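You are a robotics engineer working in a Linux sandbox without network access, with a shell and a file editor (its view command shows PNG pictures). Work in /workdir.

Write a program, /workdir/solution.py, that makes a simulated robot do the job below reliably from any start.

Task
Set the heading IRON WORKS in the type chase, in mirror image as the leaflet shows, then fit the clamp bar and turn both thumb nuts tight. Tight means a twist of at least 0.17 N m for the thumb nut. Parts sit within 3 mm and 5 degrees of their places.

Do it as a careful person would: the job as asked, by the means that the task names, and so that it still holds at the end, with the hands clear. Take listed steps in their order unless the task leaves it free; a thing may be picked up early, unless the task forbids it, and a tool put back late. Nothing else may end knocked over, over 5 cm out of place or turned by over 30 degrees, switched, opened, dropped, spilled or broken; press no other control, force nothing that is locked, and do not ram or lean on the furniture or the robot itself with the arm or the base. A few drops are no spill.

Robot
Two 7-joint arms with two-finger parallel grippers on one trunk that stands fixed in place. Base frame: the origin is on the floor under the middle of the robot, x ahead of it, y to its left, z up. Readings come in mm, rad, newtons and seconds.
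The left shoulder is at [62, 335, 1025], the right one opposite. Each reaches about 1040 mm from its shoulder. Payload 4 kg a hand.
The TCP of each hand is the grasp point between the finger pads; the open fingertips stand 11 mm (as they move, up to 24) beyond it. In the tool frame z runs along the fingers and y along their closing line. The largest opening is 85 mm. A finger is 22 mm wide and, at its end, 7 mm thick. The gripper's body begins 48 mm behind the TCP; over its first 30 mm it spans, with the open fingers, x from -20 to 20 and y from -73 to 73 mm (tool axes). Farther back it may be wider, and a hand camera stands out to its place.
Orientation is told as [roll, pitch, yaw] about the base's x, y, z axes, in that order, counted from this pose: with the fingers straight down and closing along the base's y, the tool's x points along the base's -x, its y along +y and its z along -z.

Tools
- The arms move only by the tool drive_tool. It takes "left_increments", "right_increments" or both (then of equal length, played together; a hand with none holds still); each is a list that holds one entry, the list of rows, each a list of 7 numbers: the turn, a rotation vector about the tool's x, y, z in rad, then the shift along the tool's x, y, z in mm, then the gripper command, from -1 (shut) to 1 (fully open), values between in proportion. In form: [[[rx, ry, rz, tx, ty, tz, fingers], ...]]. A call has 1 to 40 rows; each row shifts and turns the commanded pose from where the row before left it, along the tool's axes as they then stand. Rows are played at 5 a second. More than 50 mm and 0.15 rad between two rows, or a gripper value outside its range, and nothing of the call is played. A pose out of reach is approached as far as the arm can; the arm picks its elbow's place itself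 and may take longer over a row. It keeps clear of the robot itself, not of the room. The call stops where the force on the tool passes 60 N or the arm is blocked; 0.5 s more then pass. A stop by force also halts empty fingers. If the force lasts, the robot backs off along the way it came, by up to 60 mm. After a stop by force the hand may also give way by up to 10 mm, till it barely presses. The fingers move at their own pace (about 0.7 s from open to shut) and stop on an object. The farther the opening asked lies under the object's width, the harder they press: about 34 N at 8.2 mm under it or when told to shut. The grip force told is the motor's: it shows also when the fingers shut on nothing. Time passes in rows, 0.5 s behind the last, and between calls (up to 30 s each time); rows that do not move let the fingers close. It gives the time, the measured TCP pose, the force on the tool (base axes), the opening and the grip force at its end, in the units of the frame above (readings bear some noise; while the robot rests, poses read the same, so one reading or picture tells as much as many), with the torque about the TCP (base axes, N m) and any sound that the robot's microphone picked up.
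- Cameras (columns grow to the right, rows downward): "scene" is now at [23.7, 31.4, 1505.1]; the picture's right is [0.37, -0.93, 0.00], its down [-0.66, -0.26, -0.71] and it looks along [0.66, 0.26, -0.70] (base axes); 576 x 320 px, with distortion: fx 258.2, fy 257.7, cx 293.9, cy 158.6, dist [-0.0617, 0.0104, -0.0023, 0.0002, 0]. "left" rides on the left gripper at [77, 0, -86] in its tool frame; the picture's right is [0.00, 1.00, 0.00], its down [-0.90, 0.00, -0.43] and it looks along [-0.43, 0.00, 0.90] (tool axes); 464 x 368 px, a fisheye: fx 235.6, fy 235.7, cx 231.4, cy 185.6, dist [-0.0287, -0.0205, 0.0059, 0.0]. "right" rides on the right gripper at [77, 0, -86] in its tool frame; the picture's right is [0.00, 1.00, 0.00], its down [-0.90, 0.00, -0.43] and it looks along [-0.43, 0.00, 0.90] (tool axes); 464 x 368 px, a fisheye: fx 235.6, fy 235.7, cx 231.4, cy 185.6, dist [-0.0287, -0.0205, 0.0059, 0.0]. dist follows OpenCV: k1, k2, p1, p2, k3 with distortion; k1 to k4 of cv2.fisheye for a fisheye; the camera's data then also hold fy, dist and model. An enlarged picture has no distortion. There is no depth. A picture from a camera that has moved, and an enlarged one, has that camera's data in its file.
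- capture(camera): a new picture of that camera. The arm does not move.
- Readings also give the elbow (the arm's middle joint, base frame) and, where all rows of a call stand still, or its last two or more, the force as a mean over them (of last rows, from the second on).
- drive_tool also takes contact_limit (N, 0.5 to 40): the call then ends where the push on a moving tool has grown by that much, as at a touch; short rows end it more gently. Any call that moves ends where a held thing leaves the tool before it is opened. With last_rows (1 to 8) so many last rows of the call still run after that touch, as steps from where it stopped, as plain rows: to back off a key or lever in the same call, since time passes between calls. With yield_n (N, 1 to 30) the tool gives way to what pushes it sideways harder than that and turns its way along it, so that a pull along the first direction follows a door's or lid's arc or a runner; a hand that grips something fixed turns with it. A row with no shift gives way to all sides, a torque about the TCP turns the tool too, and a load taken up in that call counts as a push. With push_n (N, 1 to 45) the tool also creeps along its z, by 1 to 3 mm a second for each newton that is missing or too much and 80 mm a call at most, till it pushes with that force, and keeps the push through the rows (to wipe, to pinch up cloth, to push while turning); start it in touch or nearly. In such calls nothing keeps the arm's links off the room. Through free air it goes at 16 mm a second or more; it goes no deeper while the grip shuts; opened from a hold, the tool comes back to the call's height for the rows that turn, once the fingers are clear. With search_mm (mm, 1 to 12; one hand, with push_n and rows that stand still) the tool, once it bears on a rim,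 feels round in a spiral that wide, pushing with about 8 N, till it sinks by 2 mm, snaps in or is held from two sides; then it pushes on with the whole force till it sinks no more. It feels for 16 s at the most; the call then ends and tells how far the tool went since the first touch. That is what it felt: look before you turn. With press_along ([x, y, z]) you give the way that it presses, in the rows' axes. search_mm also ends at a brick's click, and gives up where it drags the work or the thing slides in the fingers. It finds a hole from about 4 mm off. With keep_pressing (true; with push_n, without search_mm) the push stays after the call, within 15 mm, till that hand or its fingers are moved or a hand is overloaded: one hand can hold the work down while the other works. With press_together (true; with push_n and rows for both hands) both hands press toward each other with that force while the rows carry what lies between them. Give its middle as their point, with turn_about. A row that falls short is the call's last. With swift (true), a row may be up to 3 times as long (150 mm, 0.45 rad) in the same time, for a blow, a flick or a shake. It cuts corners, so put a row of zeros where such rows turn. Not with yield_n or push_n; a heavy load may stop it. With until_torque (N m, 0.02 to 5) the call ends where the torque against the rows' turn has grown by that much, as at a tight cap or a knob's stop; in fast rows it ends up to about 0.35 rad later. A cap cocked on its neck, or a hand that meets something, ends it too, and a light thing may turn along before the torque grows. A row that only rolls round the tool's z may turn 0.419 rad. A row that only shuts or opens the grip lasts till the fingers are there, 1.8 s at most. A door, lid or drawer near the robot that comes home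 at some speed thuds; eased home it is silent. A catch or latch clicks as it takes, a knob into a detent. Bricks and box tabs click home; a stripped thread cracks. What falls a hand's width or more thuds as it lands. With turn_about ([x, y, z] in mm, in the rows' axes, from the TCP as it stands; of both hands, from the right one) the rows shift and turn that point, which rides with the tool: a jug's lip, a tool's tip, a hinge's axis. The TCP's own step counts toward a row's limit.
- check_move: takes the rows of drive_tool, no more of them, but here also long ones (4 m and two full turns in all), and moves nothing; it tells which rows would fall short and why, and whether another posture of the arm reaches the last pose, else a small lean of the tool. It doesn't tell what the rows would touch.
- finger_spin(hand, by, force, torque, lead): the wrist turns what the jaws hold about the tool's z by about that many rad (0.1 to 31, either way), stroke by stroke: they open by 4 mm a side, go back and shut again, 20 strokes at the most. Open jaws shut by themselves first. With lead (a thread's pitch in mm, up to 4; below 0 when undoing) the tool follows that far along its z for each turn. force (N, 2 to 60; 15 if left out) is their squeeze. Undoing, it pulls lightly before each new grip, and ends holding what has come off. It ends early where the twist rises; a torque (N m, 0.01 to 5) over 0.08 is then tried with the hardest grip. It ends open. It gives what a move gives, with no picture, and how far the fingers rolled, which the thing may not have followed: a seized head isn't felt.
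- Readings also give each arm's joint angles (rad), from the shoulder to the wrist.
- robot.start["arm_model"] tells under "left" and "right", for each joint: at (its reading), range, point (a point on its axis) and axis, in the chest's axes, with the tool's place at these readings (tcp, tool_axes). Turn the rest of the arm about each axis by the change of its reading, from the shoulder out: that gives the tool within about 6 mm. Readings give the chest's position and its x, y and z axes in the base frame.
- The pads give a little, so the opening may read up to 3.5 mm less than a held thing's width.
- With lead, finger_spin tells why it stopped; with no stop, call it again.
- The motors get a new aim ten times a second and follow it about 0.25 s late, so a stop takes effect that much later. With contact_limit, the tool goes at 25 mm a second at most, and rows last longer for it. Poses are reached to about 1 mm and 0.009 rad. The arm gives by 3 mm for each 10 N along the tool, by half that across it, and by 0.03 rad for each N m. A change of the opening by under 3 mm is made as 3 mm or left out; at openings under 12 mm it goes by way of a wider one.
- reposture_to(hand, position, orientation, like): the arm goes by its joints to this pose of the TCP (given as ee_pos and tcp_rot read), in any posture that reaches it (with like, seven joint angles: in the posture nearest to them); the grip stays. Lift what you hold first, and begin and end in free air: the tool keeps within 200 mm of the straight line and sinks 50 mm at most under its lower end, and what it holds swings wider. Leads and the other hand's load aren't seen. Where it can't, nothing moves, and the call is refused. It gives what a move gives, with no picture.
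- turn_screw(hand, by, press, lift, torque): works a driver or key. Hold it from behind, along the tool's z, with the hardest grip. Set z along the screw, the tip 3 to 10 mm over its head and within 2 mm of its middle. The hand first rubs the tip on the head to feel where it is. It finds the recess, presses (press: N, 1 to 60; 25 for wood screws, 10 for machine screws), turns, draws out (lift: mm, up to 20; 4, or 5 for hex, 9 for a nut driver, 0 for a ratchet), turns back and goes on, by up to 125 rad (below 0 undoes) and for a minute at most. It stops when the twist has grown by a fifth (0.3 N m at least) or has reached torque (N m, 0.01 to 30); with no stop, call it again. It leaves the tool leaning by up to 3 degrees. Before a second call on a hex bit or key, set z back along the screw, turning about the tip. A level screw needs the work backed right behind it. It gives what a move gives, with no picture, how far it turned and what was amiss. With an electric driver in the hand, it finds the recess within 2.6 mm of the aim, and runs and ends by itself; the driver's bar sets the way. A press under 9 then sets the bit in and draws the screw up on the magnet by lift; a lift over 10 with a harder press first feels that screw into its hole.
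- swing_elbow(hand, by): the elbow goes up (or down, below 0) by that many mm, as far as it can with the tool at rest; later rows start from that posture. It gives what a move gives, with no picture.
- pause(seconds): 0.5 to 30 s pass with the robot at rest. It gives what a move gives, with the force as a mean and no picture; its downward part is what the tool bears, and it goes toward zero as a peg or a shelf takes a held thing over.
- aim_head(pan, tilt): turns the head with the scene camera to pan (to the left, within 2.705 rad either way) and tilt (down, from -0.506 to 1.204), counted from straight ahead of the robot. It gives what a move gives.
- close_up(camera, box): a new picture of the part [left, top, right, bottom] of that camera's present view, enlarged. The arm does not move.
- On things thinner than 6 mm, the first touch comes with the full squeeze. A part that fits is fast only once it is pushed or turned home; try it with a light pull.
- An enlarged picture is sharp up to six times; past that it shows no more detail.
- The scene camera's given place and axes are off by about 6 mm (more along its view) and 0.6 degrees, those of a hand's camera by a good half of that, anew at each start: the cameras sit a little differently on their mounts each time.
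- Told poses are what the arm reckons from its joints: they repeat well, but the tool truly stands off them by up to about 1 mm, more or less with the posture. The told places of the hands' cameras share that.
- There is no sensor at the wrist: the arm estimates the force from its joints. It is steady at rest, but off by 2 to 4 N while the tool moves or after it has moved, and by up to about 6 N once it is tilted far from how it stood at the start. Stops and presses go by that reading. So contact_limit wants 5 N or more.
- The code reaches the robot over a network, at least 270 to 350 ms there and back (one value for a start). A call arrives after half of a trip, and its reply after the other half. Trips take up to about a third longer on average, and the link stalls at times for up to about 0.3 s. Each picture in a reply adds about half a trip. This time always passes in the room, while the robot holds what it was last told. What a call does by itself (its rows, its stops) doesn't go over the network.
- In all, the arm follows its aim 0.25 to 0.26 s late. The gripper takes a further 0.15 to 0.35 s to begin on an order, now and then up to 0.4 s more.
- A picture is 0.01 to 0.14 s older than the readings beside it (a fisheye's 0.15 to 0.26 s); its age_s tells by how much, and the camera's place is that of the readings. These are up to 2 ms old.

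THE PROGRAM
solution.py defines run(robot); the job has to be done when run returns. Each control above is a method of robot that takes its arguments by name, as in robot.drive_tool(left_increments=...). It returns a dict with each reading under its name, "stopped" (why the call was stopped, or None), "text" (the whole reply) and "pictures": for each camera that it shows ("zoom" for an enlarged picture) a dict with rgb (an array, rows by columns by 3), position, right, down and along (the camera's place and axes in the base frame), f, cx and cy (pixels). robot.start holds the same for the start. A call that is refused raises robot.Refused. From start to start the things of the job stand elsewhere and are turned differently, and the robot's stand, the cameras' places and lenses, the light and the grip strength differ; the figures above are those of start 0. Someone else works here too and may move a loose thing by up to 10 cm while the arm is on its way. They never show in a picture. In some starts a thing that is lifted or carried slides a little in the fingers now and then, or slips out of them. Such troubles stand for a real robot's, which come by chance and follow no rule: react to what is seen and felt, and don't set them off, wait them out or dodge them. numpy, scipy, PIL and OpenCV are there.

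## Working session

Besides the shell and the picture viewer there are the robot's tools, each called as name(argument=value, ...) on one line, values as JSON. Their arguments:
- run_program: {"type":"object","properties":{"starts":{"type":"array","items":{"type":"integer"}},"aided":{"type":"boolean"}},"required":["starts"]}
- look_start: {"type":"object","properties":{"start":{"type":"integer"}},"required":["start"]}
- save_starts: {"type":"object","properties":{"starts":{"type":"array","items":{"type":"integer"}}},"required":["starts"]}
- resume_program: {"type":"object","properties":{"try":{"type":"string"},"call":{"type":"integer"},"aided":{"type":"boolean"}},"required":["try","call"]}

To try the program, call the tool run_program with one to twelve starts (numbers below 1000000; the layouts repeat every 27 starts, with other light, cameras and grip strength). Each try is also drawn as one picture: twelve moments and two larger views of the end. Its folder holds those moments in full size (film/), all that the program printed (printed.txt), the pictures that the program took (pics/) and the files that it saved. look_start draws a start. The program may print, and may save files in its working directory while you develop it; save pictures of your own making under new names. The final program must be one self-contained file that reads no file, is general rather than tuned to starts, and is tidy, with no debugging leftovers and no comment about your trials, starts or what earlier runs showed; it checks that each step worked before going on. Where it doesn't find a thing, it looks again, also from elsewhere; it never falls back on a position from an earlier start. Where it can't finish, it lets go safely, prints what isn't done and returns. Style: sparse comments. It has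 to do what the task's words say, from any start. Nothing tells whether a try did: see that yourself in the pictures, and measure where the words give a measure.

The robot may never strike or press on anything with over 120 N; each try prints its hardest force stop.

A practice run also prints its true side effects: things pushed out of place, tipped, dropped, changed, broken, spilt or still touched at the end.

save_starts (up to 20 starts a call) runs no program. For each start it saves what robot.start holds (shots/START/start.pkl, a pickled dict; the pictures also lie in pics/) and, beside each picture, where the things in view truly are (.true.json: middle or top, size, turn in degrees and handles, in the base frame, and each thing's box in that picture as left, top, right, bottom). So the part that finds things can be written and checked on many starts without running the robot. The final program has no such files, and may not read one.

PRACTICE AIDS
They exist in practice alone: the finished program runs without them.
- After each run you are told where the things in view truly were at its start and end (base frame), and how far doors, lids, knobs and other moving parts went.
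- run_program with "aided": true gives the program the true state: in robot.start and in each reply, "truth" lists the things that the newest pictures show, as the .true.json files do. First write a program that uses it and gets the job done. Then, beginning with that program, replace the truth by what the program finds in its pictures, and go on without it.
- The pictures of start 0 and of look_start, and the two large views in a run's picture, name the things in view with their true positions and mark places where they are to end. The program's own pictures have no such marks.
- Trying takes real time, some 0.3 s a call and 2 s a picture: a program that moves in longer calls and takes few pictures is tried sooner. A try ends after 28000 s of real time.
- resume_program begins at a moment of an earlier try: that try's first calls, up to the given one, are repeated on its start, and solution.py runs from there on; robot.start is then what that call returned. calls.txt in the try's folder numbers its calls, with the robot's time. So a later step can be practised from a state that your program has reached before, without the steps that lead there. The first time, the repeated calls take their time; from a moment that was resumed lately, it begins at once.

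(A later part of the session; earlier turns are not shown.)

View /workdir/v.png

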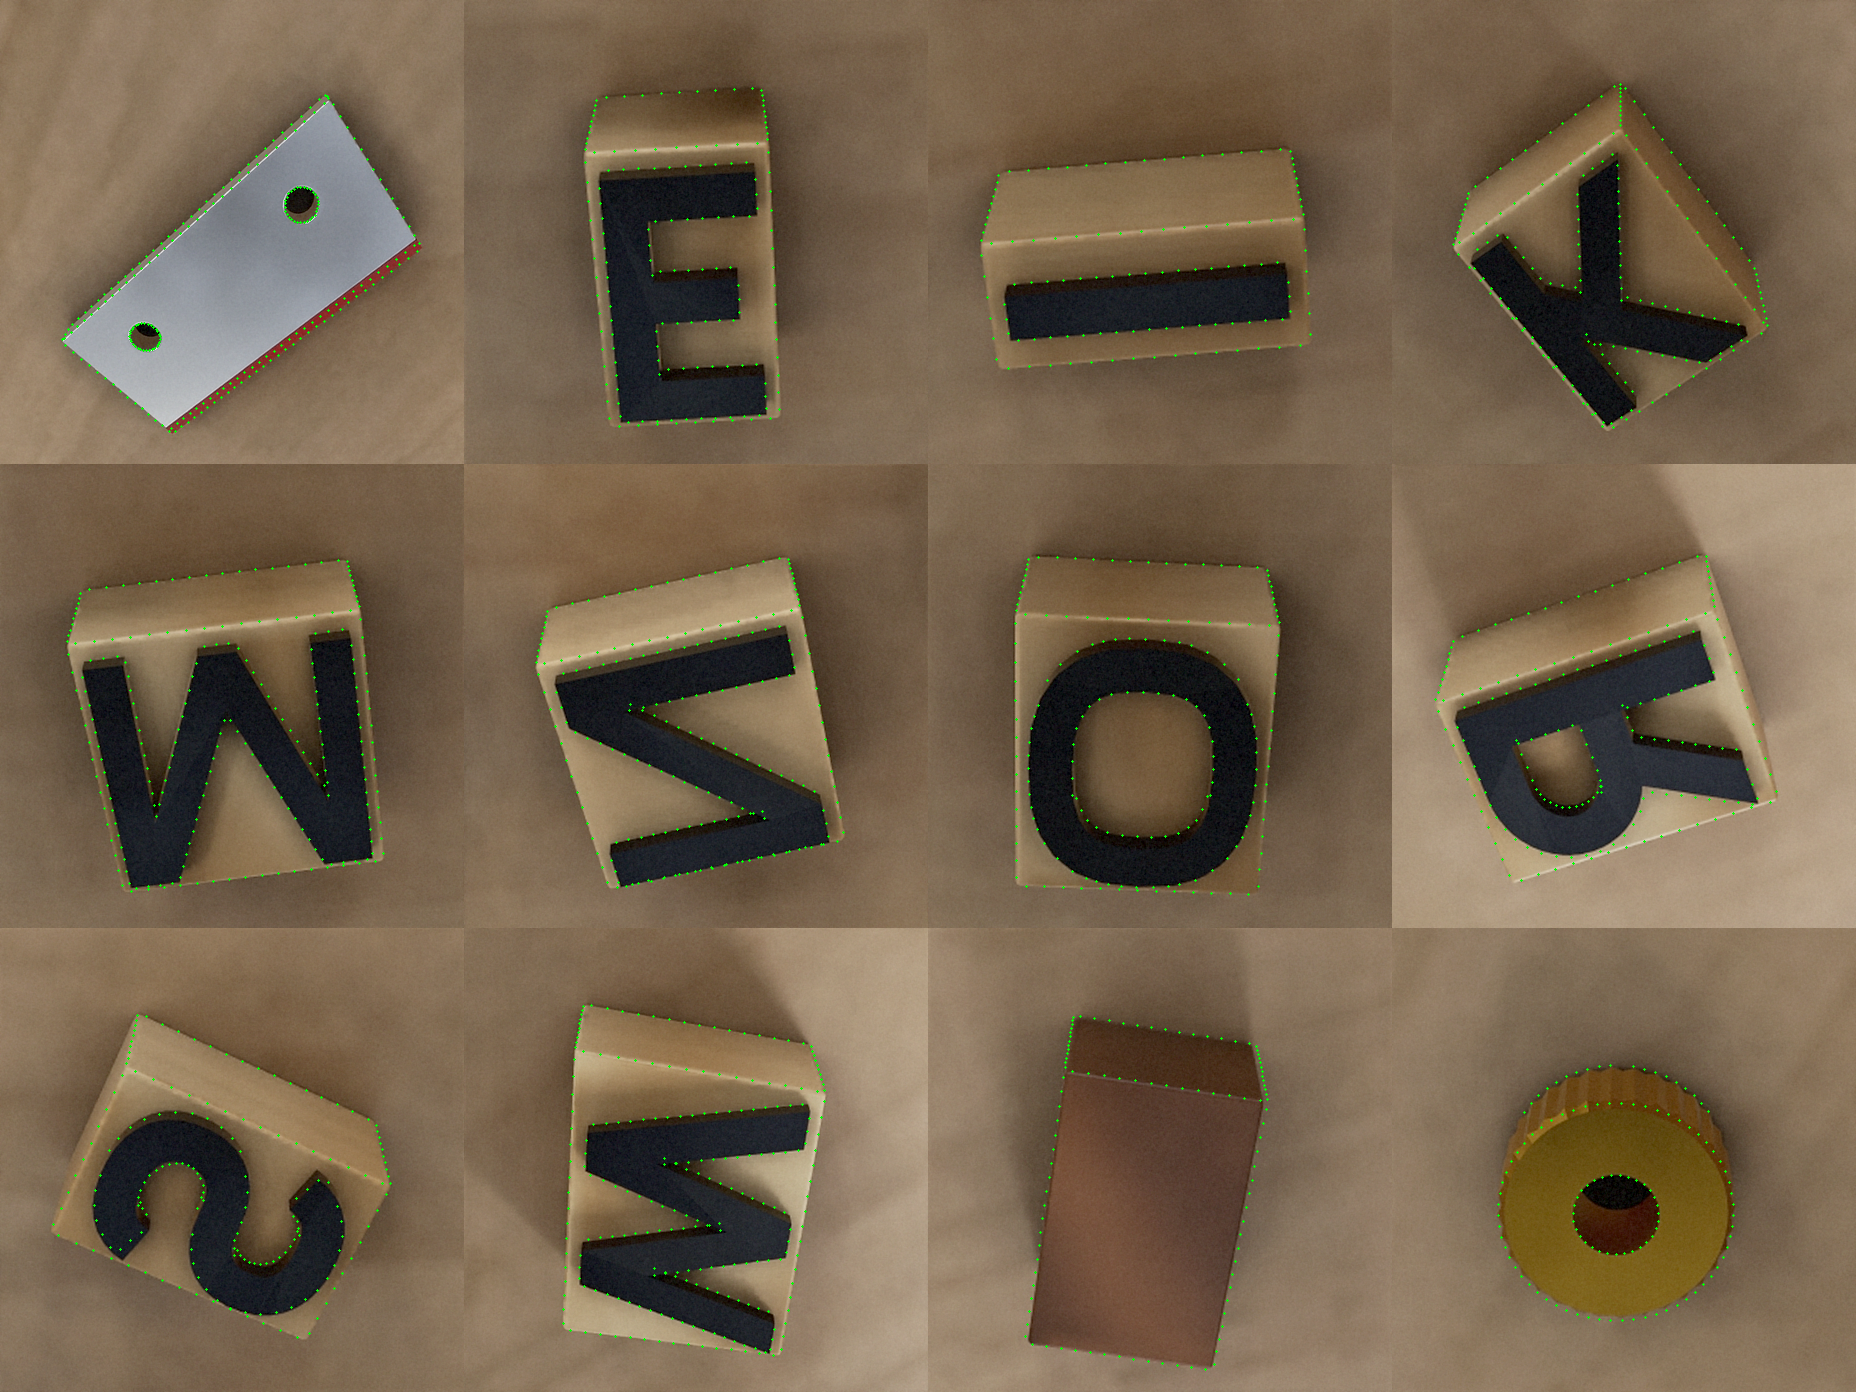

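```bash
cd /workdir; ls; ls src dev runs; cat src/a_geom.py
```

```text
dev
pics
runs
shots
solution.py
src
start0
summ.py
summ.txt
v.png
v2.png
dev:
fitchase.py
geo.py
load.py
m2.py
m3.py
m4.py
meas.py
mont.py
t1.py
xlib.py

runs:
002_start1
004_start1
005_start3
006_start3
007_start9
008_start18
009_start0
009_start12
009_start15
009_start16

src:
a_geom.py
b_vision.py
"""Sets IRON WORKS in the type chase, fits the clamp bar and tightens both thumb nuts."""
import itertools

import cv2
import numpy as np
from numpy.linalg import inv, norm
from scipy import ndimage

PI = np.pi
EX, EY, EZ = np.eye(3)


# ---------------------------------------------------------------- poses (4 x 4, mm)

def rotation(vector):
    return cv2.Rodrigues(np.array(vector, float))[0]


def rotation_vector(matrix):
    return cv2.Rodrigues(np.array(matrix[:3, :3], float))[0].ravel()


def frame(position=(0, 0, 0), turn=(0, 0, 0)):
    pose = np.eye(4)
    pose[:3, :3] = rotation(turn)
    pose[:3, 3] = position
    return pose


def flat(x=0.0, y=0.0, z=0.0, yaw=0.0):
    return frame((x, y, z), (0, 0, yaw))


def nudge(v):
    """A small motion: a shift in mm, then a turn in hundredths of a radian."""
    return frame(v[:3], np.asarray(v[3:6]) / 100)


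def shifted(pose, offset):
    return frame(offset) @ pose


def raised(pose, height):
    return shifted(pose, (0, 0, height))


def apply(pose, points):
    return np.asarray(points, float) @ pose[:3, :3].T + pose[:3, 3]


def yaw_of(pose):
    return np.arctan2(pose[1, 0], pose[0, 0])


def tilt_of(pose):
    return np.arccos(np.clip(pose[2, 2], -1, 1))


def wrap(angle, period=2 * PI):
    return (angle + period / 2) % period - period / 2


def apart(a, b):
    return norm(a[:2, 3] - b[:2, 3])


def corners(box):
    return np.array(list(itertools.product(*zip(*box))), float)


def box_distance(points, box):
    return norm(np.maximum(0, np.maximum(np.subtract(box[0], points), points - np.array(box[1]))), axis=-1)


# ---------------------------------------------------------------- the parts

# Chase frame: on the table under its middle, x toward the end wall, y toward the first line.
FLOOR, RAIL_TOP, WALL, RAIL_END = 8.0, 20.0, 88.0, -40.4
RAIL_IN, RAIL_OUT, LINE_Y = 7.2, 37.8, 22.5
STUD_X, STUD_Y, STUD_TOP, PITCH = -74.0, 30.0, 30.0, 1.25
HOLE_X = -8.0
LINES = ((LINE_Y, ("spacer", "I", "R", "O", "N", "spacer")), (-LINE_Y, ("W", "O", "R", "K", "S")))
WIDTHS = dict(I=13, R=22, O=26, N=28, W=36, K=24, S=20, E=18, M=32)
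BODY, RELIEF = 20.0, 3.0
EITHER, BOTH, OUTLINE = 0, 1, 2


def arc(x, y, a, b, start, end, grow=0.0, power=2.0):
    t = np.radians(np.linspace(start, end, int(abs(end - start) / 12) + 2))
    c, s = (np.sign(v) * abs(v) ** (2 / power) for v in (np.cos(t), np.sin(t)))
    normal = np.stack([b * np.cos(t), a * np.sin(t)], 1)
    return list(np.stack([x + a * c, y + b * s], 1) + grow * normal / norm(normal, axis=1)[:, None])


def glyph_outlines():
    """The mirrored letters from above: outer contours anticlockwise, counters clockwise."""
    def half_turned(points):
        return points + [(-x, -y) for x, y in points]

    def mirrored(points):
        return points + [(-x, y) for x, y in points[::-1]]

    spine = arc(0, 5.4, 6.3, 5.4, -90, 160, 2.2) + arc(0, 5.4, 6.3, 5.4, 160, -90, -2.2)[:-1]
    return dict(
        I=[half_turned([(2.2, -13), (2.2, 13)])],
        R=[[(5.1, -13), (9.5, -13), (9.5, 13)] + arc(-1.1, 5, 8, 8, 90, 248)
           + [(-9.5, -13), (-4.4, -13), (0.8, -3), (5.1, -3)],
           [(5.1, 8.6), (5.1, 1.4)] + arc(-1.1, 5, 3.6, 3.6, 270, 90)],
        O=[arc(0, 0, 11.5, 13, 0, 360, power=2.5)[1:], arc(0, 0, 7.1, 8.6, 360, 0, power=2.9)[1:]],
        N=[half_turned([(-12.5, -13), (-7.4, -13), (8.1, 6.6), (8.1, -13), (12.5, -13)])],
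        W=[mirrored([(0.01, 4.9), (4.9, -13), (9.6, -13), (16.3, 13), (11.7, 13), (7.2, -4.3), (2.3, 13)])],
        K=[[(6.1, -13), (10.5, -13), (10.5, 13), (6.1, 13), (6.1, 2.1), (-3.9, 13), (-9.8, 13), (-0.2, 1.3),
            (-10.1, -13), (-4.6, -13), (3, -2.3), (6.1, -5.3)]],
        S=[half_turned(spine)],
        E=[[(-7.5, -13), (7.5, -13), (7.5, 13), (-7.5, 13), (-7.5, 8.6), (3.1, 8.6), (3.1, 2.2), (-5.3, 2.2),
            (-5.3, -2.2), (3.1, -2.2), (3.1, -8.6), (-7.5, -8.6)]],
        M=[mirrored([(2, -13), (10.1, 5.1), (10.1, -13), (14.5, -13), (14.5, 13), (8.8, 13), (0.01, -6.4)])])


class Shape:
    """Edge samples of a rigid part, each with the normals of the two faces that meet there."""

    def __init__(self, size, period=2 * PI):
        self.size = np.array(size, float)
        self.period = period
        self.box = (self.size * [-0.5, -0.5, 0], self.size * [0.5, 0.5, 1])
        self.solids = []
        self.samples = np.zeros((0, 14))

    def edge(self, a, b, face1, face2, rule=EITHER, weight=1.0, step=2.0):
        a, b = np.array(a, float), np.array(b, float)
        length = norm(b - a)
        n = max(1, round(length / step))
        if length > 0.3:
            rest = [*(b - a) / length, *face1, *face2, rule, weight]
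            self.samples = np.vstack([self.samples] + [[*(a + (b - a) * (i + 0.5) / n), *rest] for i in range(n)])

    def prism(self, contour, bottom, top, rule=EITHER, weight=1.0, step=2.0):
        for a, b in zip(contour, np.roll(contour, -1, 0)):
            side = np.array([b[1] - a[1], a[0] - b[0], 0]) / max(norm(np.subtract(a, b)), 1e-6)
            self.edge((*a, top), (*b, top), EZ, side, rule, weight, step)
            if bottom is not None:
                self.edge((*a, bottom), (*b, bottom), side, side, BOTH, weight, step)

    def cuboid(self, low, high, weight=1.0, step=2.0):
        ends = np.array([low, high], float)
        for k, i, j in itertools.product(range(3), (0, 1), (0, 1)):
            u, v = (k + 1) % 3, (k + 2) % 3
            line = ends.copy()
            line[:, u], line[:, v] = ends[i, u], ends[j, v]
            self.edge(*line, np.eye(3)[u] * (2 * i - 1), np.eye(3)[v] * (2 * j - 1), EITHER, weight, step)
        self.solids.append((low, high))


def chase_shape():
    chase = Shape((200, 110, RAIL_TOP))
    top, lip = RAIL_TOP, RAIL_TOP - 1.5

    def edge(*args):
        chase.edge(*args, step=3.0)

    for s in (1, -1):
        edge((-100, 55 * s, 0), (100, 55 * s, 0), s * EY, s * EY, BOTH)
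        edge((-100, 54.9 * s, FLOOR), (RAIL_END, 54.9 * s, FLOOR), EZ, s * EY)
        edge((RAIL_END, 54.9 * s, top), (100, 54.9 * s, top), EZ, s * EY)
        for y, side in ((RAIL_IN, s), (RAIL_OUT, -s)):
            slope = (EZ + side * EY) / np.sqrt(2)
            edge((RAIL_END, s * y, lip), (WALL, s * y, lip), slope, side * EY)
            edge((RAIL_END, s * y - 1.5 * side, top), (WALL, s * y - 1.5 * side, top), EZ, slope, EITHER, 0.3)
        for y0, y1 in ((0, 5.5), (40, 54)):
            edge((RAIL_END, s * y0, top), (RAIL_END, s * y1, top), EZ, -EX)
            edge((RAIL_END, s * y0, FLOOR), (RAIL_END, s * y1, FLOOR), EZ, -EX, BOTH, 0.5)
        edge((WALL, s * 9, lip), (WALL, s * 36, lip), (EZ - EX) / np.sqrt(2), -EX)
        edge((100 * s, -55, 0), (100 * s, 55, 0), s * EX, s * EX, BOTH)
        chase.prism(arc(STUD_X, s * STUD_Y, 3, 3, 0, 360)[::2], None, STUD_TOP, EITHER, 0.3)
        chase.solids += [((RAIL_END, s * 46.4 - 8.6, 0), (100, s * 46.4 + 8.6, lip)),
                         ((STUD_X - 4, s * STUD_Y - 4, 0), (STUD_X + 4, s * STUD_Y + 4, STUD_TOP))]
    edge((-99.8, -55, FLOOR), (-99.8, 55, FLOOR), EZ, -EX)
    edge((99.9, -55, top), (99.9, 55, top), EZ, EX)
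    chase.solids += [((-100, -55, 0), (100, 55, FLOOR)), ((WALL, -55, 0), (100, 55, lip)),
                     ((RAIL_END, -RAIL_IN, 0), (100, RAIL_IN, lip))]
    return chase


def make_shapes():
    shapes = dict(chase=chase_shape(), spacer=Shape((20, 30, 19), PI), bar=Shape((46, 100, 10)),
                  nut=Shape((24, 24, 12), PI / 18))
    for letter, contours in GLYPHS.items():
        half = WIDTHS[letter] / 2
        block = shapes[letter] = Shape((2 * half, 30, BODY), PI if letter in "IONS" else 2 * PI)
        block.cuboid((0.1 - half, -14.9, 0), (half - 0.1, 14.9, BODY), 0.25)
        for contour in contours:
            block.prism(np.array(contour), BODY, BODY + RELIEF, OUTLINE, step=1.5)
    shapes["spacer"].cuboid((-9.9, -14.9, 0), (9.9, 14.9, 19), step=1.5)
    bar, nut = shapes["bar"], shapes["nut"]
    bar.cuboid((-23, -50, 0), (23, 50, 10), step=3.0)
    bar.edge((21, -50, 10), (21, 50, 10), EZ, EZ, step=3.0)
    for s in (1, -1):
        bar.prism(arc(HOLE_X, s * STUD_Y, 4.5, 4.5, 360, 0), None, 10)
    nut.prism(arc(0, 0, 11.8, 11.8, 0, 360), 0, 12, step=1.2)
    nut.prism(arc(0, 0, 4.3, 4.3, 360, 0), None, 12)
    nut.solids.append(((-9, -9, 0), (9, 9, 12)))
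    return shapes


GLYPHS = glyph_outlines()
SHAPES = make_shapes()


def height_of(kind):
    return STUD_TOP if kind == "chase" else SHAPES[kind].size[2] + RELIEF * (kind in GLYPHS)


def bounds(kind):
    low, high = SHAPES[kind].box
    return low, np.array([high[0], high[1], height_of(kind)])


class Part:
    def __init__(self, kind, pose, score=1.0):
        self.kind, self.pose, self.score = kind, pose, score
        self.shape = SHAPES[kind]


# ---------------------------------------------------------------- the gripper

FINGERS_DOWN = frame(turn=(0, PI, 0))
MOUNT = np.array([[0, -0.90283, -0.43, 77], [1, 0, 0, 0], [0, -0.43, 0.90283, -86.5], [0, 0, 0, 1.0]])


def fingertip(opening):
    """How far the fingertips stand beyond the TCP."""
    return np.sqrt(57.0 ** 2 - (opening / 2 - 5.3) ** 2) - 32.4


def both_sides(box):
    (x0, y0, z0), (x1, y1, z1) = box
    return [box, ((x0, -y1, z0), (x1, -y0, z1))]


def gripper_boxes(opening):
    y, z = opening / 2, fingertip(opening)
    return (both_sides(((-11, y, z - 37), (11, y + 7, z))) + both_sides(((-7.5, y + 7, z - 45), (7.5, y + 13.5, z - 6.5)))
            + both_sides(((-18, min(y, 17), -70), (18, y + 40, z - 39))) + [((-20, -73, -75), (20, 73, -48))])


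def pad_shape(opening, inner=1.9, outer=7.0, front=11.0, lower=1.2, upper=36.5):
    """The light side faces of the finger pads, in the tool frame."""
    pads = Shape((1, 1, 1))
    y, z = opening / 2, fingertip(opening)
    for s in (1, -1):
        for d in (inner, outer):
            pads.edge((front, s * (y + d), z - 34), (front, s * (y + d), z - 5), EX, EX)
        for d in (lower, upper):
            pads.edge((front, s * (y + inner + 0.7), z - d), (front, s * (y + outer - 0.7), z - d), EX, EX, step=0.6)
    return pads
```

```bash
cd /workdir; cat src/b_vision.py; cat dev/load.py; cat dev/t1.py
```

```text
# ---------------------------------------------------------------- pictures

class View:
    """An enlarged picture from a hand camera. lens.error is that camera's offset from its told place."""

    def __init__(self, picture, lens, opening):
        self.rgb = picture["rgb"].astype(np.float32)
        self.smooth = cv2.GaussianBlur(self.rgb, (0, 0), 0.7)
        self.K = np.array([[picture["f"], 0, picture["cx"]], [0, picture["f"], picture["cy"]], [0, 0, 1]])
        self.told = frame(picture["position"])
        u, _, v = np.linalg.svd(np.stack([picture[k] for k in ("right", "down", "along")], 1))
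        self.told[:3, :3] = u @ v
        self.tool = self.told @ inv(MOUNT)
        self.lens, self.opening = lens, opening
        self.wood = wood_colour(self.smooth)

    @property
    def camera(self):
        return self.told @ nudge(self.lens.error)

    def pixels(self, points):
        q = points @ self.K.T
        return q[:, :2] / np.maximum(q[:, 2:], 1e-3)

    def gripper(self):
        return [(self.tool, box) for box in gripper_boxes(self.opening)]

    def plan(self, plane, half, cover=(), step=1.0):
        """The picture as laid flat on a plane, and where that plane is in view."""
        to_camera = inv(self.camera)
        local = to_camera @ plane
        warp = self.K @ local[:3, [0, 1, 3]] @ np.array([[step, 0, -half], [0, step, -half], [0, 0, 1]])
        seen = np.ones(self.rgb.shape[:2], np.uint8)
        for pose, box in self.gripper() + list(cover):
            outline = cv2.convexHull(self.pixels(apply(to_camera @ pose, corners(box))).astype(np.int32))
            cv2.fillConvexPoly(seen, outline, 0)
        size = (int(2 * half / step) + 1,) * 2
        blur = cv2.GaussianBlur(self.rgb, (0, 0), max(0.4, 0.4 * step * self.K[0, 0] / abs(local[2, 3])))
        image = cv2.warpPerspective(blur, warp, size, flags=cv2.INTER_LINEAR | cv2.WARP_INVERSE_MAP,
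                                    borderMode=cv2.BORDER_REPLICATE)
        seen = cv2.warpPerspective(cv2.erode(seen, np.ones((3, 3))), warp, size,
                                   flags=cv2.INTER_NEAREST | cv2.WARP_INVERSE_MAP)
        rows, columns = np.indices(size)
        return image, (seen > 0) & (warp[2, 0] * columns + warp[2, 1] * rows + warp[2, 2] > 0)


def hues(rgb):
    log = np.log(rgb + 10)
    return log[..., 0] - log[..., 1], log[..., 1] - log[..., 2]


def wood_colour(rgb):
    pixels = rgb[::4, ::4].reshape(-1, 3)
    red, yellow = hues(pixels)
    warmth = red + yellow
    bright = pixels[:, 0] > 0.4 * np.percentile(pixels[:, 0], 90)
    return np.median(pixels[bright & (warmth >= 0.7 * np.percentile(warmth[bright], 85))], axis=0)


def features(image, wood):
    """Maps that are near 0 on the table and near 1 on each sort of part."""
    red, yellow = hues(image)
    wood_red, wood_yellow = hues(wood)
    red, yellow = red - wood_red, yellow - wood_yellow
    warm = np.clip(image[..., 0] - 0.8 * image[..., 2], 0, None) / (wood[0] - 0.8 * wood[2])
    cold = np.clip(-(red + yellow) / max(wood_red + wood_yellow, 0.3), -0.2, 1.3)
    return dict(ink=-np.log(warm + 0.35), cold=cold, red=np.clip(red / 0.25, -0.3, 1.2),
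                yellow=np.clip((yellow - red) / 0.5, -0.3, 1.2), wood=(cold < 0.55) & (warm > 0.12))


# ---------------------------------------------------------------- fitting shapes to edges

def hidden(points, eye, box):
    way = eye - points
    way[abs(way) < 1e-9] = 1e-9
    a, b = (np.add(box[0], 0.35) - points) / way, (np.subtract(box[1], 0.35) - points) / way
    near, far = np.minimum(a, b).max(1), np.maximum(a, b).min(1)
    return (near < far) & (far > 0) & (near < 1)


def visible_samples(view, shape, local, cover):
    """local: the shape's pose in the camera frame; cover: (pose, box) pairs that may hide it."""
    s = shape.samples
    eye = inv(local)[:3, 3]
    way = eye - s[:, :3]
    way /= norm(way, axis=1)[:, None]
    one, two = (way * s[:, 6:9]).sum(1), (way * s[:, 9:12]).sum(1)
    keep = np.choose(s[:, 12].astype(int),
                     [np.maximum(one, two) > 0.1, np.minimum(one, two) > 0.1, (one > 0.1) & (two <= 0.1)])
    uv = view.pixels(apply(local, s[:, :3]))
    keep &= (uv > 4).all(1) & (uv < np.array(view.rgb.shape[1::-1]) - 5).all(1)
    s = s[keep]
    for box in shape.solids:
        s = s[~hidden(s[:, :3], eye, box)]
    for pose, box in cover:
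        there = inv(pose) @ view.camera
        s = s[~hidden(apply(there @ local, s[:, :3]), there[:3, 3], box)]
    return s


def find_edges(view, uv, normal, reach):
    """Offset (pixels) and strength of the best colour step across each predicted edge point."""
    offsets = np.arange(-np.ceil(reach) - 2, np.ceil(reach) + 2.1, 0.5)
    profile = 0
    for side in (-2, -1, 0, 1, 2):
        at = (uv + side * normal[:, ::-1] * [-1, 1])[:, None] + offsets[None, :, None] * normal[:, None]
        profile = profile + cv2.remap(view.smooth, at.astype(np.float32), None, cv2.INTER_LINEAR,
                                      borderMode=cv2.BORDER_REPLICATE) / 5
    slope = norm(profile[:, 2:] - profile[:, :-2], axis=2) / (profile[:, 1:-1].mean(2) + 40)
    peaks = slope[:, 1:-1] * (slope[:, 1:-1] > slope[:, :-2]) * (slope[:, 1:-1] >= slope[:, 2:])
    best = (np.sqrt(peaks) * np.exp(-(offsets[2:-2] / reach) ** 2)).argmax(1)
    rows = np.arange(len(uv))
    a, b, c = (slope[rows, best + k] for k in range(3))
    fine = np.clip(0.25 * (a - c) / np.minimum(a - 2 * b + c, -1e-9), -0.25, 0.25)
    return offsets[best + 2] + fine, peaks[rows, best]


def fit(sights, spread, reaches):
    """Robust least squares on edges. A sight is (view, shape, x -> pose in the camera frame, cover).

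    Returns x, the share of the visible edges that were found, and the standard error of x.
    """
    spread = np.array(spread, float)
    x = np.zeros(len(spread))
    for reach in reaches:
        system, side = np.diag(spread ** -2), -x / spread ** 2
        found, expected = 0.0, 8.0
        for view, shape, place, cover in sights:
            local = place(x)
            s = visible_samples(view, shape, local, cover)
            if not len(s):
                continue
            points = apply(local, s[:, :3])
            scale = view.K[0, 0] / np.median(points[:, 2])
            uv = view.pixels(points)
            normal = (view.pixels(apply(local, s[:, :3] + 0.1 * s[:, 3:6])) - uv)[:, ::-1] * [1, -1]
            normal /= norm(normal, axis=1)[:, None] + 1e-9
            window = max(reach * scale, 1.5)
            offset, strength = find_edges(view, uv, normal, window)
            sure = s[:, 13] * np.clip(strength / 0.05 - 0.2, 0, 1)
            weight = sure / (1 + (offset / (0.45 * window)) ** 2) ** 2 / max(0.25 * scale, 0.7) ** 2
            jacobian = np.stack([((view.pixels(apply(place(x + d), s[:, :3])) - uv) * normal).sum(1) / 0.01
                                 for d in 0.01 * np.eye(len(x))], 1)
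            system += jacobian.T @ (jacobian * weight[:, None])
            side += jacobian.T @ (weight * offset)
            found += (sure * (abs(offset) < max(0.35 * scale, 0.8))).sum()
            expected += s[:, 13].sum()
        x = x + np.linalg.solve(system, side)
    return x, found / expected, np.sqrt(np.diag(inv(system)))


ON_TABLE = (5, 5, 0.2, 0.05, 0.05, 10)
REACHES = (2.5, 2.0, 1.5, 1.0, 0.7, 0.6)


def refine(views, kind, pose, spread=ON_TABLE, cover=(), reaches=REACHES):
    """The pose that fits the pictures best, and how well. spread is along and about the part's axes."""
    middle = pose @ flat(z=SHAPES[kind].size[2])
    back = flat(z=-SHAPES[kind].size[2])

    def sight(view):
        base = inv(view.camera) @ middle
        return view, SHAPES[kind], lambda x: base @ nudge(x) @ back, view.gripper() + list(cover)

    x, quality, _ = fit([sight(view) for view in views], spread, reaches)
    return middle @ nudge(x) @ back, quality


# ---------------------------------------------------------------- finding parts

def draw(contours, yaw, half, step=1.0):
    size = int(2 * half / step) + 1
    canvas = np.zeros((3 * size, 3 * size), np.uint8)
    turn = rotation((0, 0, yaw))[:2, :2]
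    cv2.fillPoly(canvas, [np.rint(((np.array(c) @ turn.T + half) / step * 3 + 1) * 16).astype(np.int32)
                          for c in contours], 255, shift=4)
    return cv2.resize(canvas, (size, size), interpolation=cv2.INTER_AREA).astype(np.float32) / 255


def footprint(kind, grow=0.0):
    x, y = SHAPES[kind].size[:2] / 2 + grow
    return np.array(arc(0, 0, x, y, 0, 360) if kind == "nut" else [(-x, -y), (x, -y), (x, y), (-x, y)])


class Templates:
    """A stack of weighted patterns, correlated with a map round a point."""

    def __init__(self, labels, patterns, weights, step=1.0):
        self.labels, self.step, self.size = labels, step, len(patterns[0])
        pattern = np.array([cv2.GaussianBlur(p, (0, 0), 0.6).ravel() for p in patterns])
        self.weight = np.array([w.ravel() for w in weights])
        self.first, self.second = self.weight * pattern, self.weight * pattern ** 2

    def match(self, feature, seen, centre, search):
        """For each kind: (correlation, contrast, kind, yaw, pixel) of its best placing."""
        span = (self.size + 2 * search,) * 2
        centre = np.rint(centre)
        mask = cv2.getRectSubPix(np.pad(seen, 1).astype(np.float32), span, tuple(centre + 1))
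        value = cv2.getRectSubPix(feature.astype(np.float32), span, tuple(centre)) * mask
        m, v = (np.lib.stride_tricks.sliding_window_view(a, (self.size,) * 2).reshape(-1, self.size ** 2).T
                for a in (mask, value))
        n, t, f = self.weight @ m + 1e-3, self.first @ m, self.weight @ v
        cross = self.first @ v - t * f / n
        pattern_variance = self.second @ m - t * t / n + 1e-3
        score = cross / np.sqrt(np.maximum(pattern_variance * (self.weight @ (v * v) - f * f / n), 0) + 1e-3)
        score *= np.clip(n / self.weight.sum(1)[:, None] / 0.4 - 1, 0, 1)
        best = {}
        for i, j in enumerate(score.argmax(1)):
            kind, yaw = self.labels[i]
            if kind not in best or score[i, j] > best[kind][0]:
                at = centre + np.array(divmod(j, 2 * search + 1))[::-1] - search
                best[kind] = (score[i, j], cross[i, j] / pattern_variance[i, j], kind, yaw, at)
        return sorted(best.values(), key=lambda hit: -hit[0])


def letter_templates():
    labels = [(k, yaw) for k in GLYPHS for yaw in np.arange(0, SHAPES[k].period - 0.01, PI / 30)]
    return Templates(labels, [draw(GLYPHS[k], yaw, 24) for k, yaw in labels],
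                     [draw([footprint(k, 3 if k == "I" else 1.5)], yaw, 24) for k, yaw in labels])


def silhouette_templates(kind, slant, step):
    """slant: how far the foot of a part appears from its top, per mm of height."""
    size = SHAPES[kind].size
    half = step * np.ceil((norm(size[:2]) / 2 + norm(slant) * size[2] + 5 * step) / step)
    turns = [0] if kind == "nut" else np.arange(0, PI, PI / (36 if kind == "spacer" else 60))
    patterns, weights = [], []
    for yaw in turns:
        top = footprint(kind) @ rotation((0, 0, yaw))[:2, :2].T
        hull = cv2.convexHull(np.vstack([top, top + slant * size[2]]).astype(np.float32))[:, 0]
        patterns.append(draw([hull], 0, half, step))
        weights.append(cv2.dilate(patterns[-1], cv2.getStructuringElement(cv2.MORPH_ELLIPSE, (11, 11))))
        if kind == "chase":
            weights[-1] -= draw([footprint(kind, -14)], yaw, half, step)
    return Templates([(kind, yaw) for yaw in turns], patterns, weights, step)


LETTERS = letter_templates()
# kind: feature, map step, least correlation, least contrast
LOOKS = dict(spacer=("red", 1.0, 0.6, 0.3), nut=("yellow", 1.0, 0.55, 0.25), bar=("cold", 2.0, 0.65, 0.4),
             chase=("cold", 4.0, 0.7, 0.5), letter=("ink", 1.0, 0.62, 0.2))


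def peaks_of(response, least, spacing):
    top = (response == ndimage.maximum_filter(response, spacing)) & (response > least)
    return sorted(np.argwhere(top)[:, ::-1].astype(float), key=lambda p: -response[int(p[1]), int(p[0])])


def find(view, sort, around, radius, cover=(), spread=ON_TABLE):
    """Upright parts of one sort within radius of a pose on the plane that they stand on, best first."""
    name, step, least, contrast = LOOKS[sort]
    size = SHAPES["W" if sort == "letter" else sort].size
    top = size[2] + (RELIEF / 2 if sort == "letter" else 0)
    half = step * np.ceil((radius + norm(size[:2]) / 2 + 25) / step)
    plane = around @ flat(z=top)
    image, seen = view.plan(plane, half, cover, step)
    maps = features(image, view.wood)
    feature = maps[name]

    def mean(values, sigma):
        return (cv2.GaussianBlur((values * seen).astype(np.float32), (0, 0), sigma / step)
                / (cv2.GaussianBlur(seen.astype(np.float32), (0, 0), sigma / step) + 0.05))

    if sort == "letter":
        response, floor = mean(feature - mean(feature, 16), 5), 0.05
    else:
        response, floor = mean(feature, size[0] / 4 if sort != "chase" else 40), 0.7 * contrast
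    among_wood = mean(maps["wood"], max(18, size[0])) > 0.35
    eye = (inv(plane) @ view.camera)[:3, 3]
    parts = []
    for peak in peaks_of(response * among_wood * seen, floor, int(max(13, size[0] / 2) / step))[:40]:
        spot = peak * step - half
        if norm(spot) > radius + size[0] / 3:
            continue
        templates = LETTERS if sort == "letter" else silhouette_templates(
            sort, (eye[:2] - spot) / (eye[2] + size[2]), step)
        hits = templates.match(feature, seen, peak, 8 if sort in ("letter", "spacer", "nut") else 10)
        options = []
        for score, strength, kind, yaw, at in hits[:3]:
            if score > max(least, hits[0][0] - 0.1) and strength > contrast:
                for turn in (0, PI) if sort in ("bar", "chase") else (0,):
                    pose, quality = refine([view], kind, around @ flat(*(at * step - half), 0, yaw + turn), spread,
                                           cover, (1.5 * step,) * 2 + REACHES[1:])
                    options.append(Part(kind, pose, (score + quality) / 2))
        parts += sorted(options, key=lambda part: -part.score)[:1]
    return distinct(parts)


def overlap(a, b):
    def inside(p, q):
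        return box_distance((inv(q.pose) @ p.pose)[:3, 3] * [1, 1, 0], q.shape.box) < p.shape.size[:2].min() / 2 - 3
    return inside(a, b) or inside(b, a)


def distinct(parts):
    kept = []
    for part in sorted(parts, key=lambda p: -p.score):
        if not any(overlap(part, other) for other in kept):
            kept.append(part)
    return kept


def sort_of(kind):
    return "letter" if kind in GLYPHS else kind


import glob,pickle,time,json,types
G={}
for f in sorted(glob.glob('/workdir/src/[a-y]_*.py')): exec(compile(open(f).read(),f,'exec'),G)
globals().update({k:v for k,v in G.items() if not k.startswith('__')})
np.set_printoptions(precision=2,suppress=True,linewidth=200)
def kind_of(n): return {'type chase':'chase','spacing block':'spacer','clamp bar':'bar','thumb nut':'nut'}.get(n, n[7].upper() if n.startswith('letter') else None)
def mklens(e=None): return types.SimpleNamespace(error=np.zeros(6) if e is None else np.array(e,float))
def overlay(view,items,z=2,cover=()):
    im=cv2.resize((255*(view.rgb/255)**.7).astype(np.uint8),None,fx=z,fy=z,interpolation=cv2.INTER_CUBIC)
    for shape,pose in items:
        local=inv(view.camera)@pose; s=visible_samples(view,shape,local,cover)
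        for uv in view.pixels(apply(local,s[:,:3])): cv2.circle(im,tuple(int(q) for q in (uv+.5)*z),1,(0,255,0),-1)
    return im[...,::-1].copy()
import sys; sys.path.insert(0,'dev')
from load import *
L=pickle.load(open('runs/007_start9/log.pkl','rb'))
lens=mklens([1.48,-3.6,2.38,-.092,.103,-.113])
V=[View(e['pic'],lens,85) for e in L if e['tag']=='chase' and e['pic']['f']>300]
C0=flat(590.47,225.43,739.84,-1.6732)
for fl in (8,8.5,9,9.5,10):
  for st in (29,30):
    G['FLOOR']=fl; G['STUD_TOP']=st; ch=G['chase_shape']()
    x,q,_=fit([(v,ch,lambda x,v=v:inv(v.told@nudge(lens.error+x[:6]))@C0@nudge([*x[6:9],0,0,x[9]]),v.gripper()) for v in V],[3]*10,(1,.7,.6,.6)); print(fl,st,round(q,3),x)
# fingers
F=[View(e['pic'],lens,e['opening']) for e in L if e['tag']=='fing']
def meas(v,a,b,d):
    s=Shape((1,1,1)); s.edge(a,b,EX,EX,step=.7); base=inv(v.camera)@v.tool
    x,q,_=fit([(v,s,lambda x:base@frame(x[0]*np.array(d)),[])],[5],(1.2,1,.7,.5,.5)); return x[0]
for v in F:
    y,z=v.opening/2,fingertip(v.opening); o=[]
    for s in (1,-1):
        o+=[[1.9+meas(v,(11,s*(y+1.9),z-z0),(11,s*(y+1.9),z-z0+10),(0,s,0)) for z0 in (34,15)]+[7+meas(v,(11,s*(y+7),z-z0),(11,s*(y+7),z-z0+10),(0,s,0)) for z0 in (34,15)]+[d+meas(v,(11,s*(y+2.7),z-d),(11,s*(y+5.7),z-d),(0,0,-1)) for d in (1.2,36.5)]]
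    print(v.opening,round(z,1),np.array(o).ravel())
T=[]
for name in sorted(set(e['tag'] for e in L)-{'chase','fing'}):
    E=[e for e in L if e['tag']==name][1:]; t=E[0]['thing']; k=kind_of(name); vs=[View(e['pic'],lens,85) for e in E]
    P0=flat(*t['centre'][:2],739.84,np.radians(t['yaw']))
    R=[refine([v],k,P0) for v in vs]; P,q=refine(vs,k,R[0][0],(5,5,5,5,5,5))
    print(k,[round(r[1],2) for r in R],[np.r_[(inv(P0)@r[0])[:3,3],np.degrees(yaw_of(inv(P0)@r[0]))] for r in R],(inv(P0)@P)[:3,3])
    T.append(overlay(vs[0],[(SHAPES[k],R[0][0])],1))
cv2.imwrite('v.png',np.vstack([np.hstack(T[i:i+4]) for i in (0,4,8)]))
```

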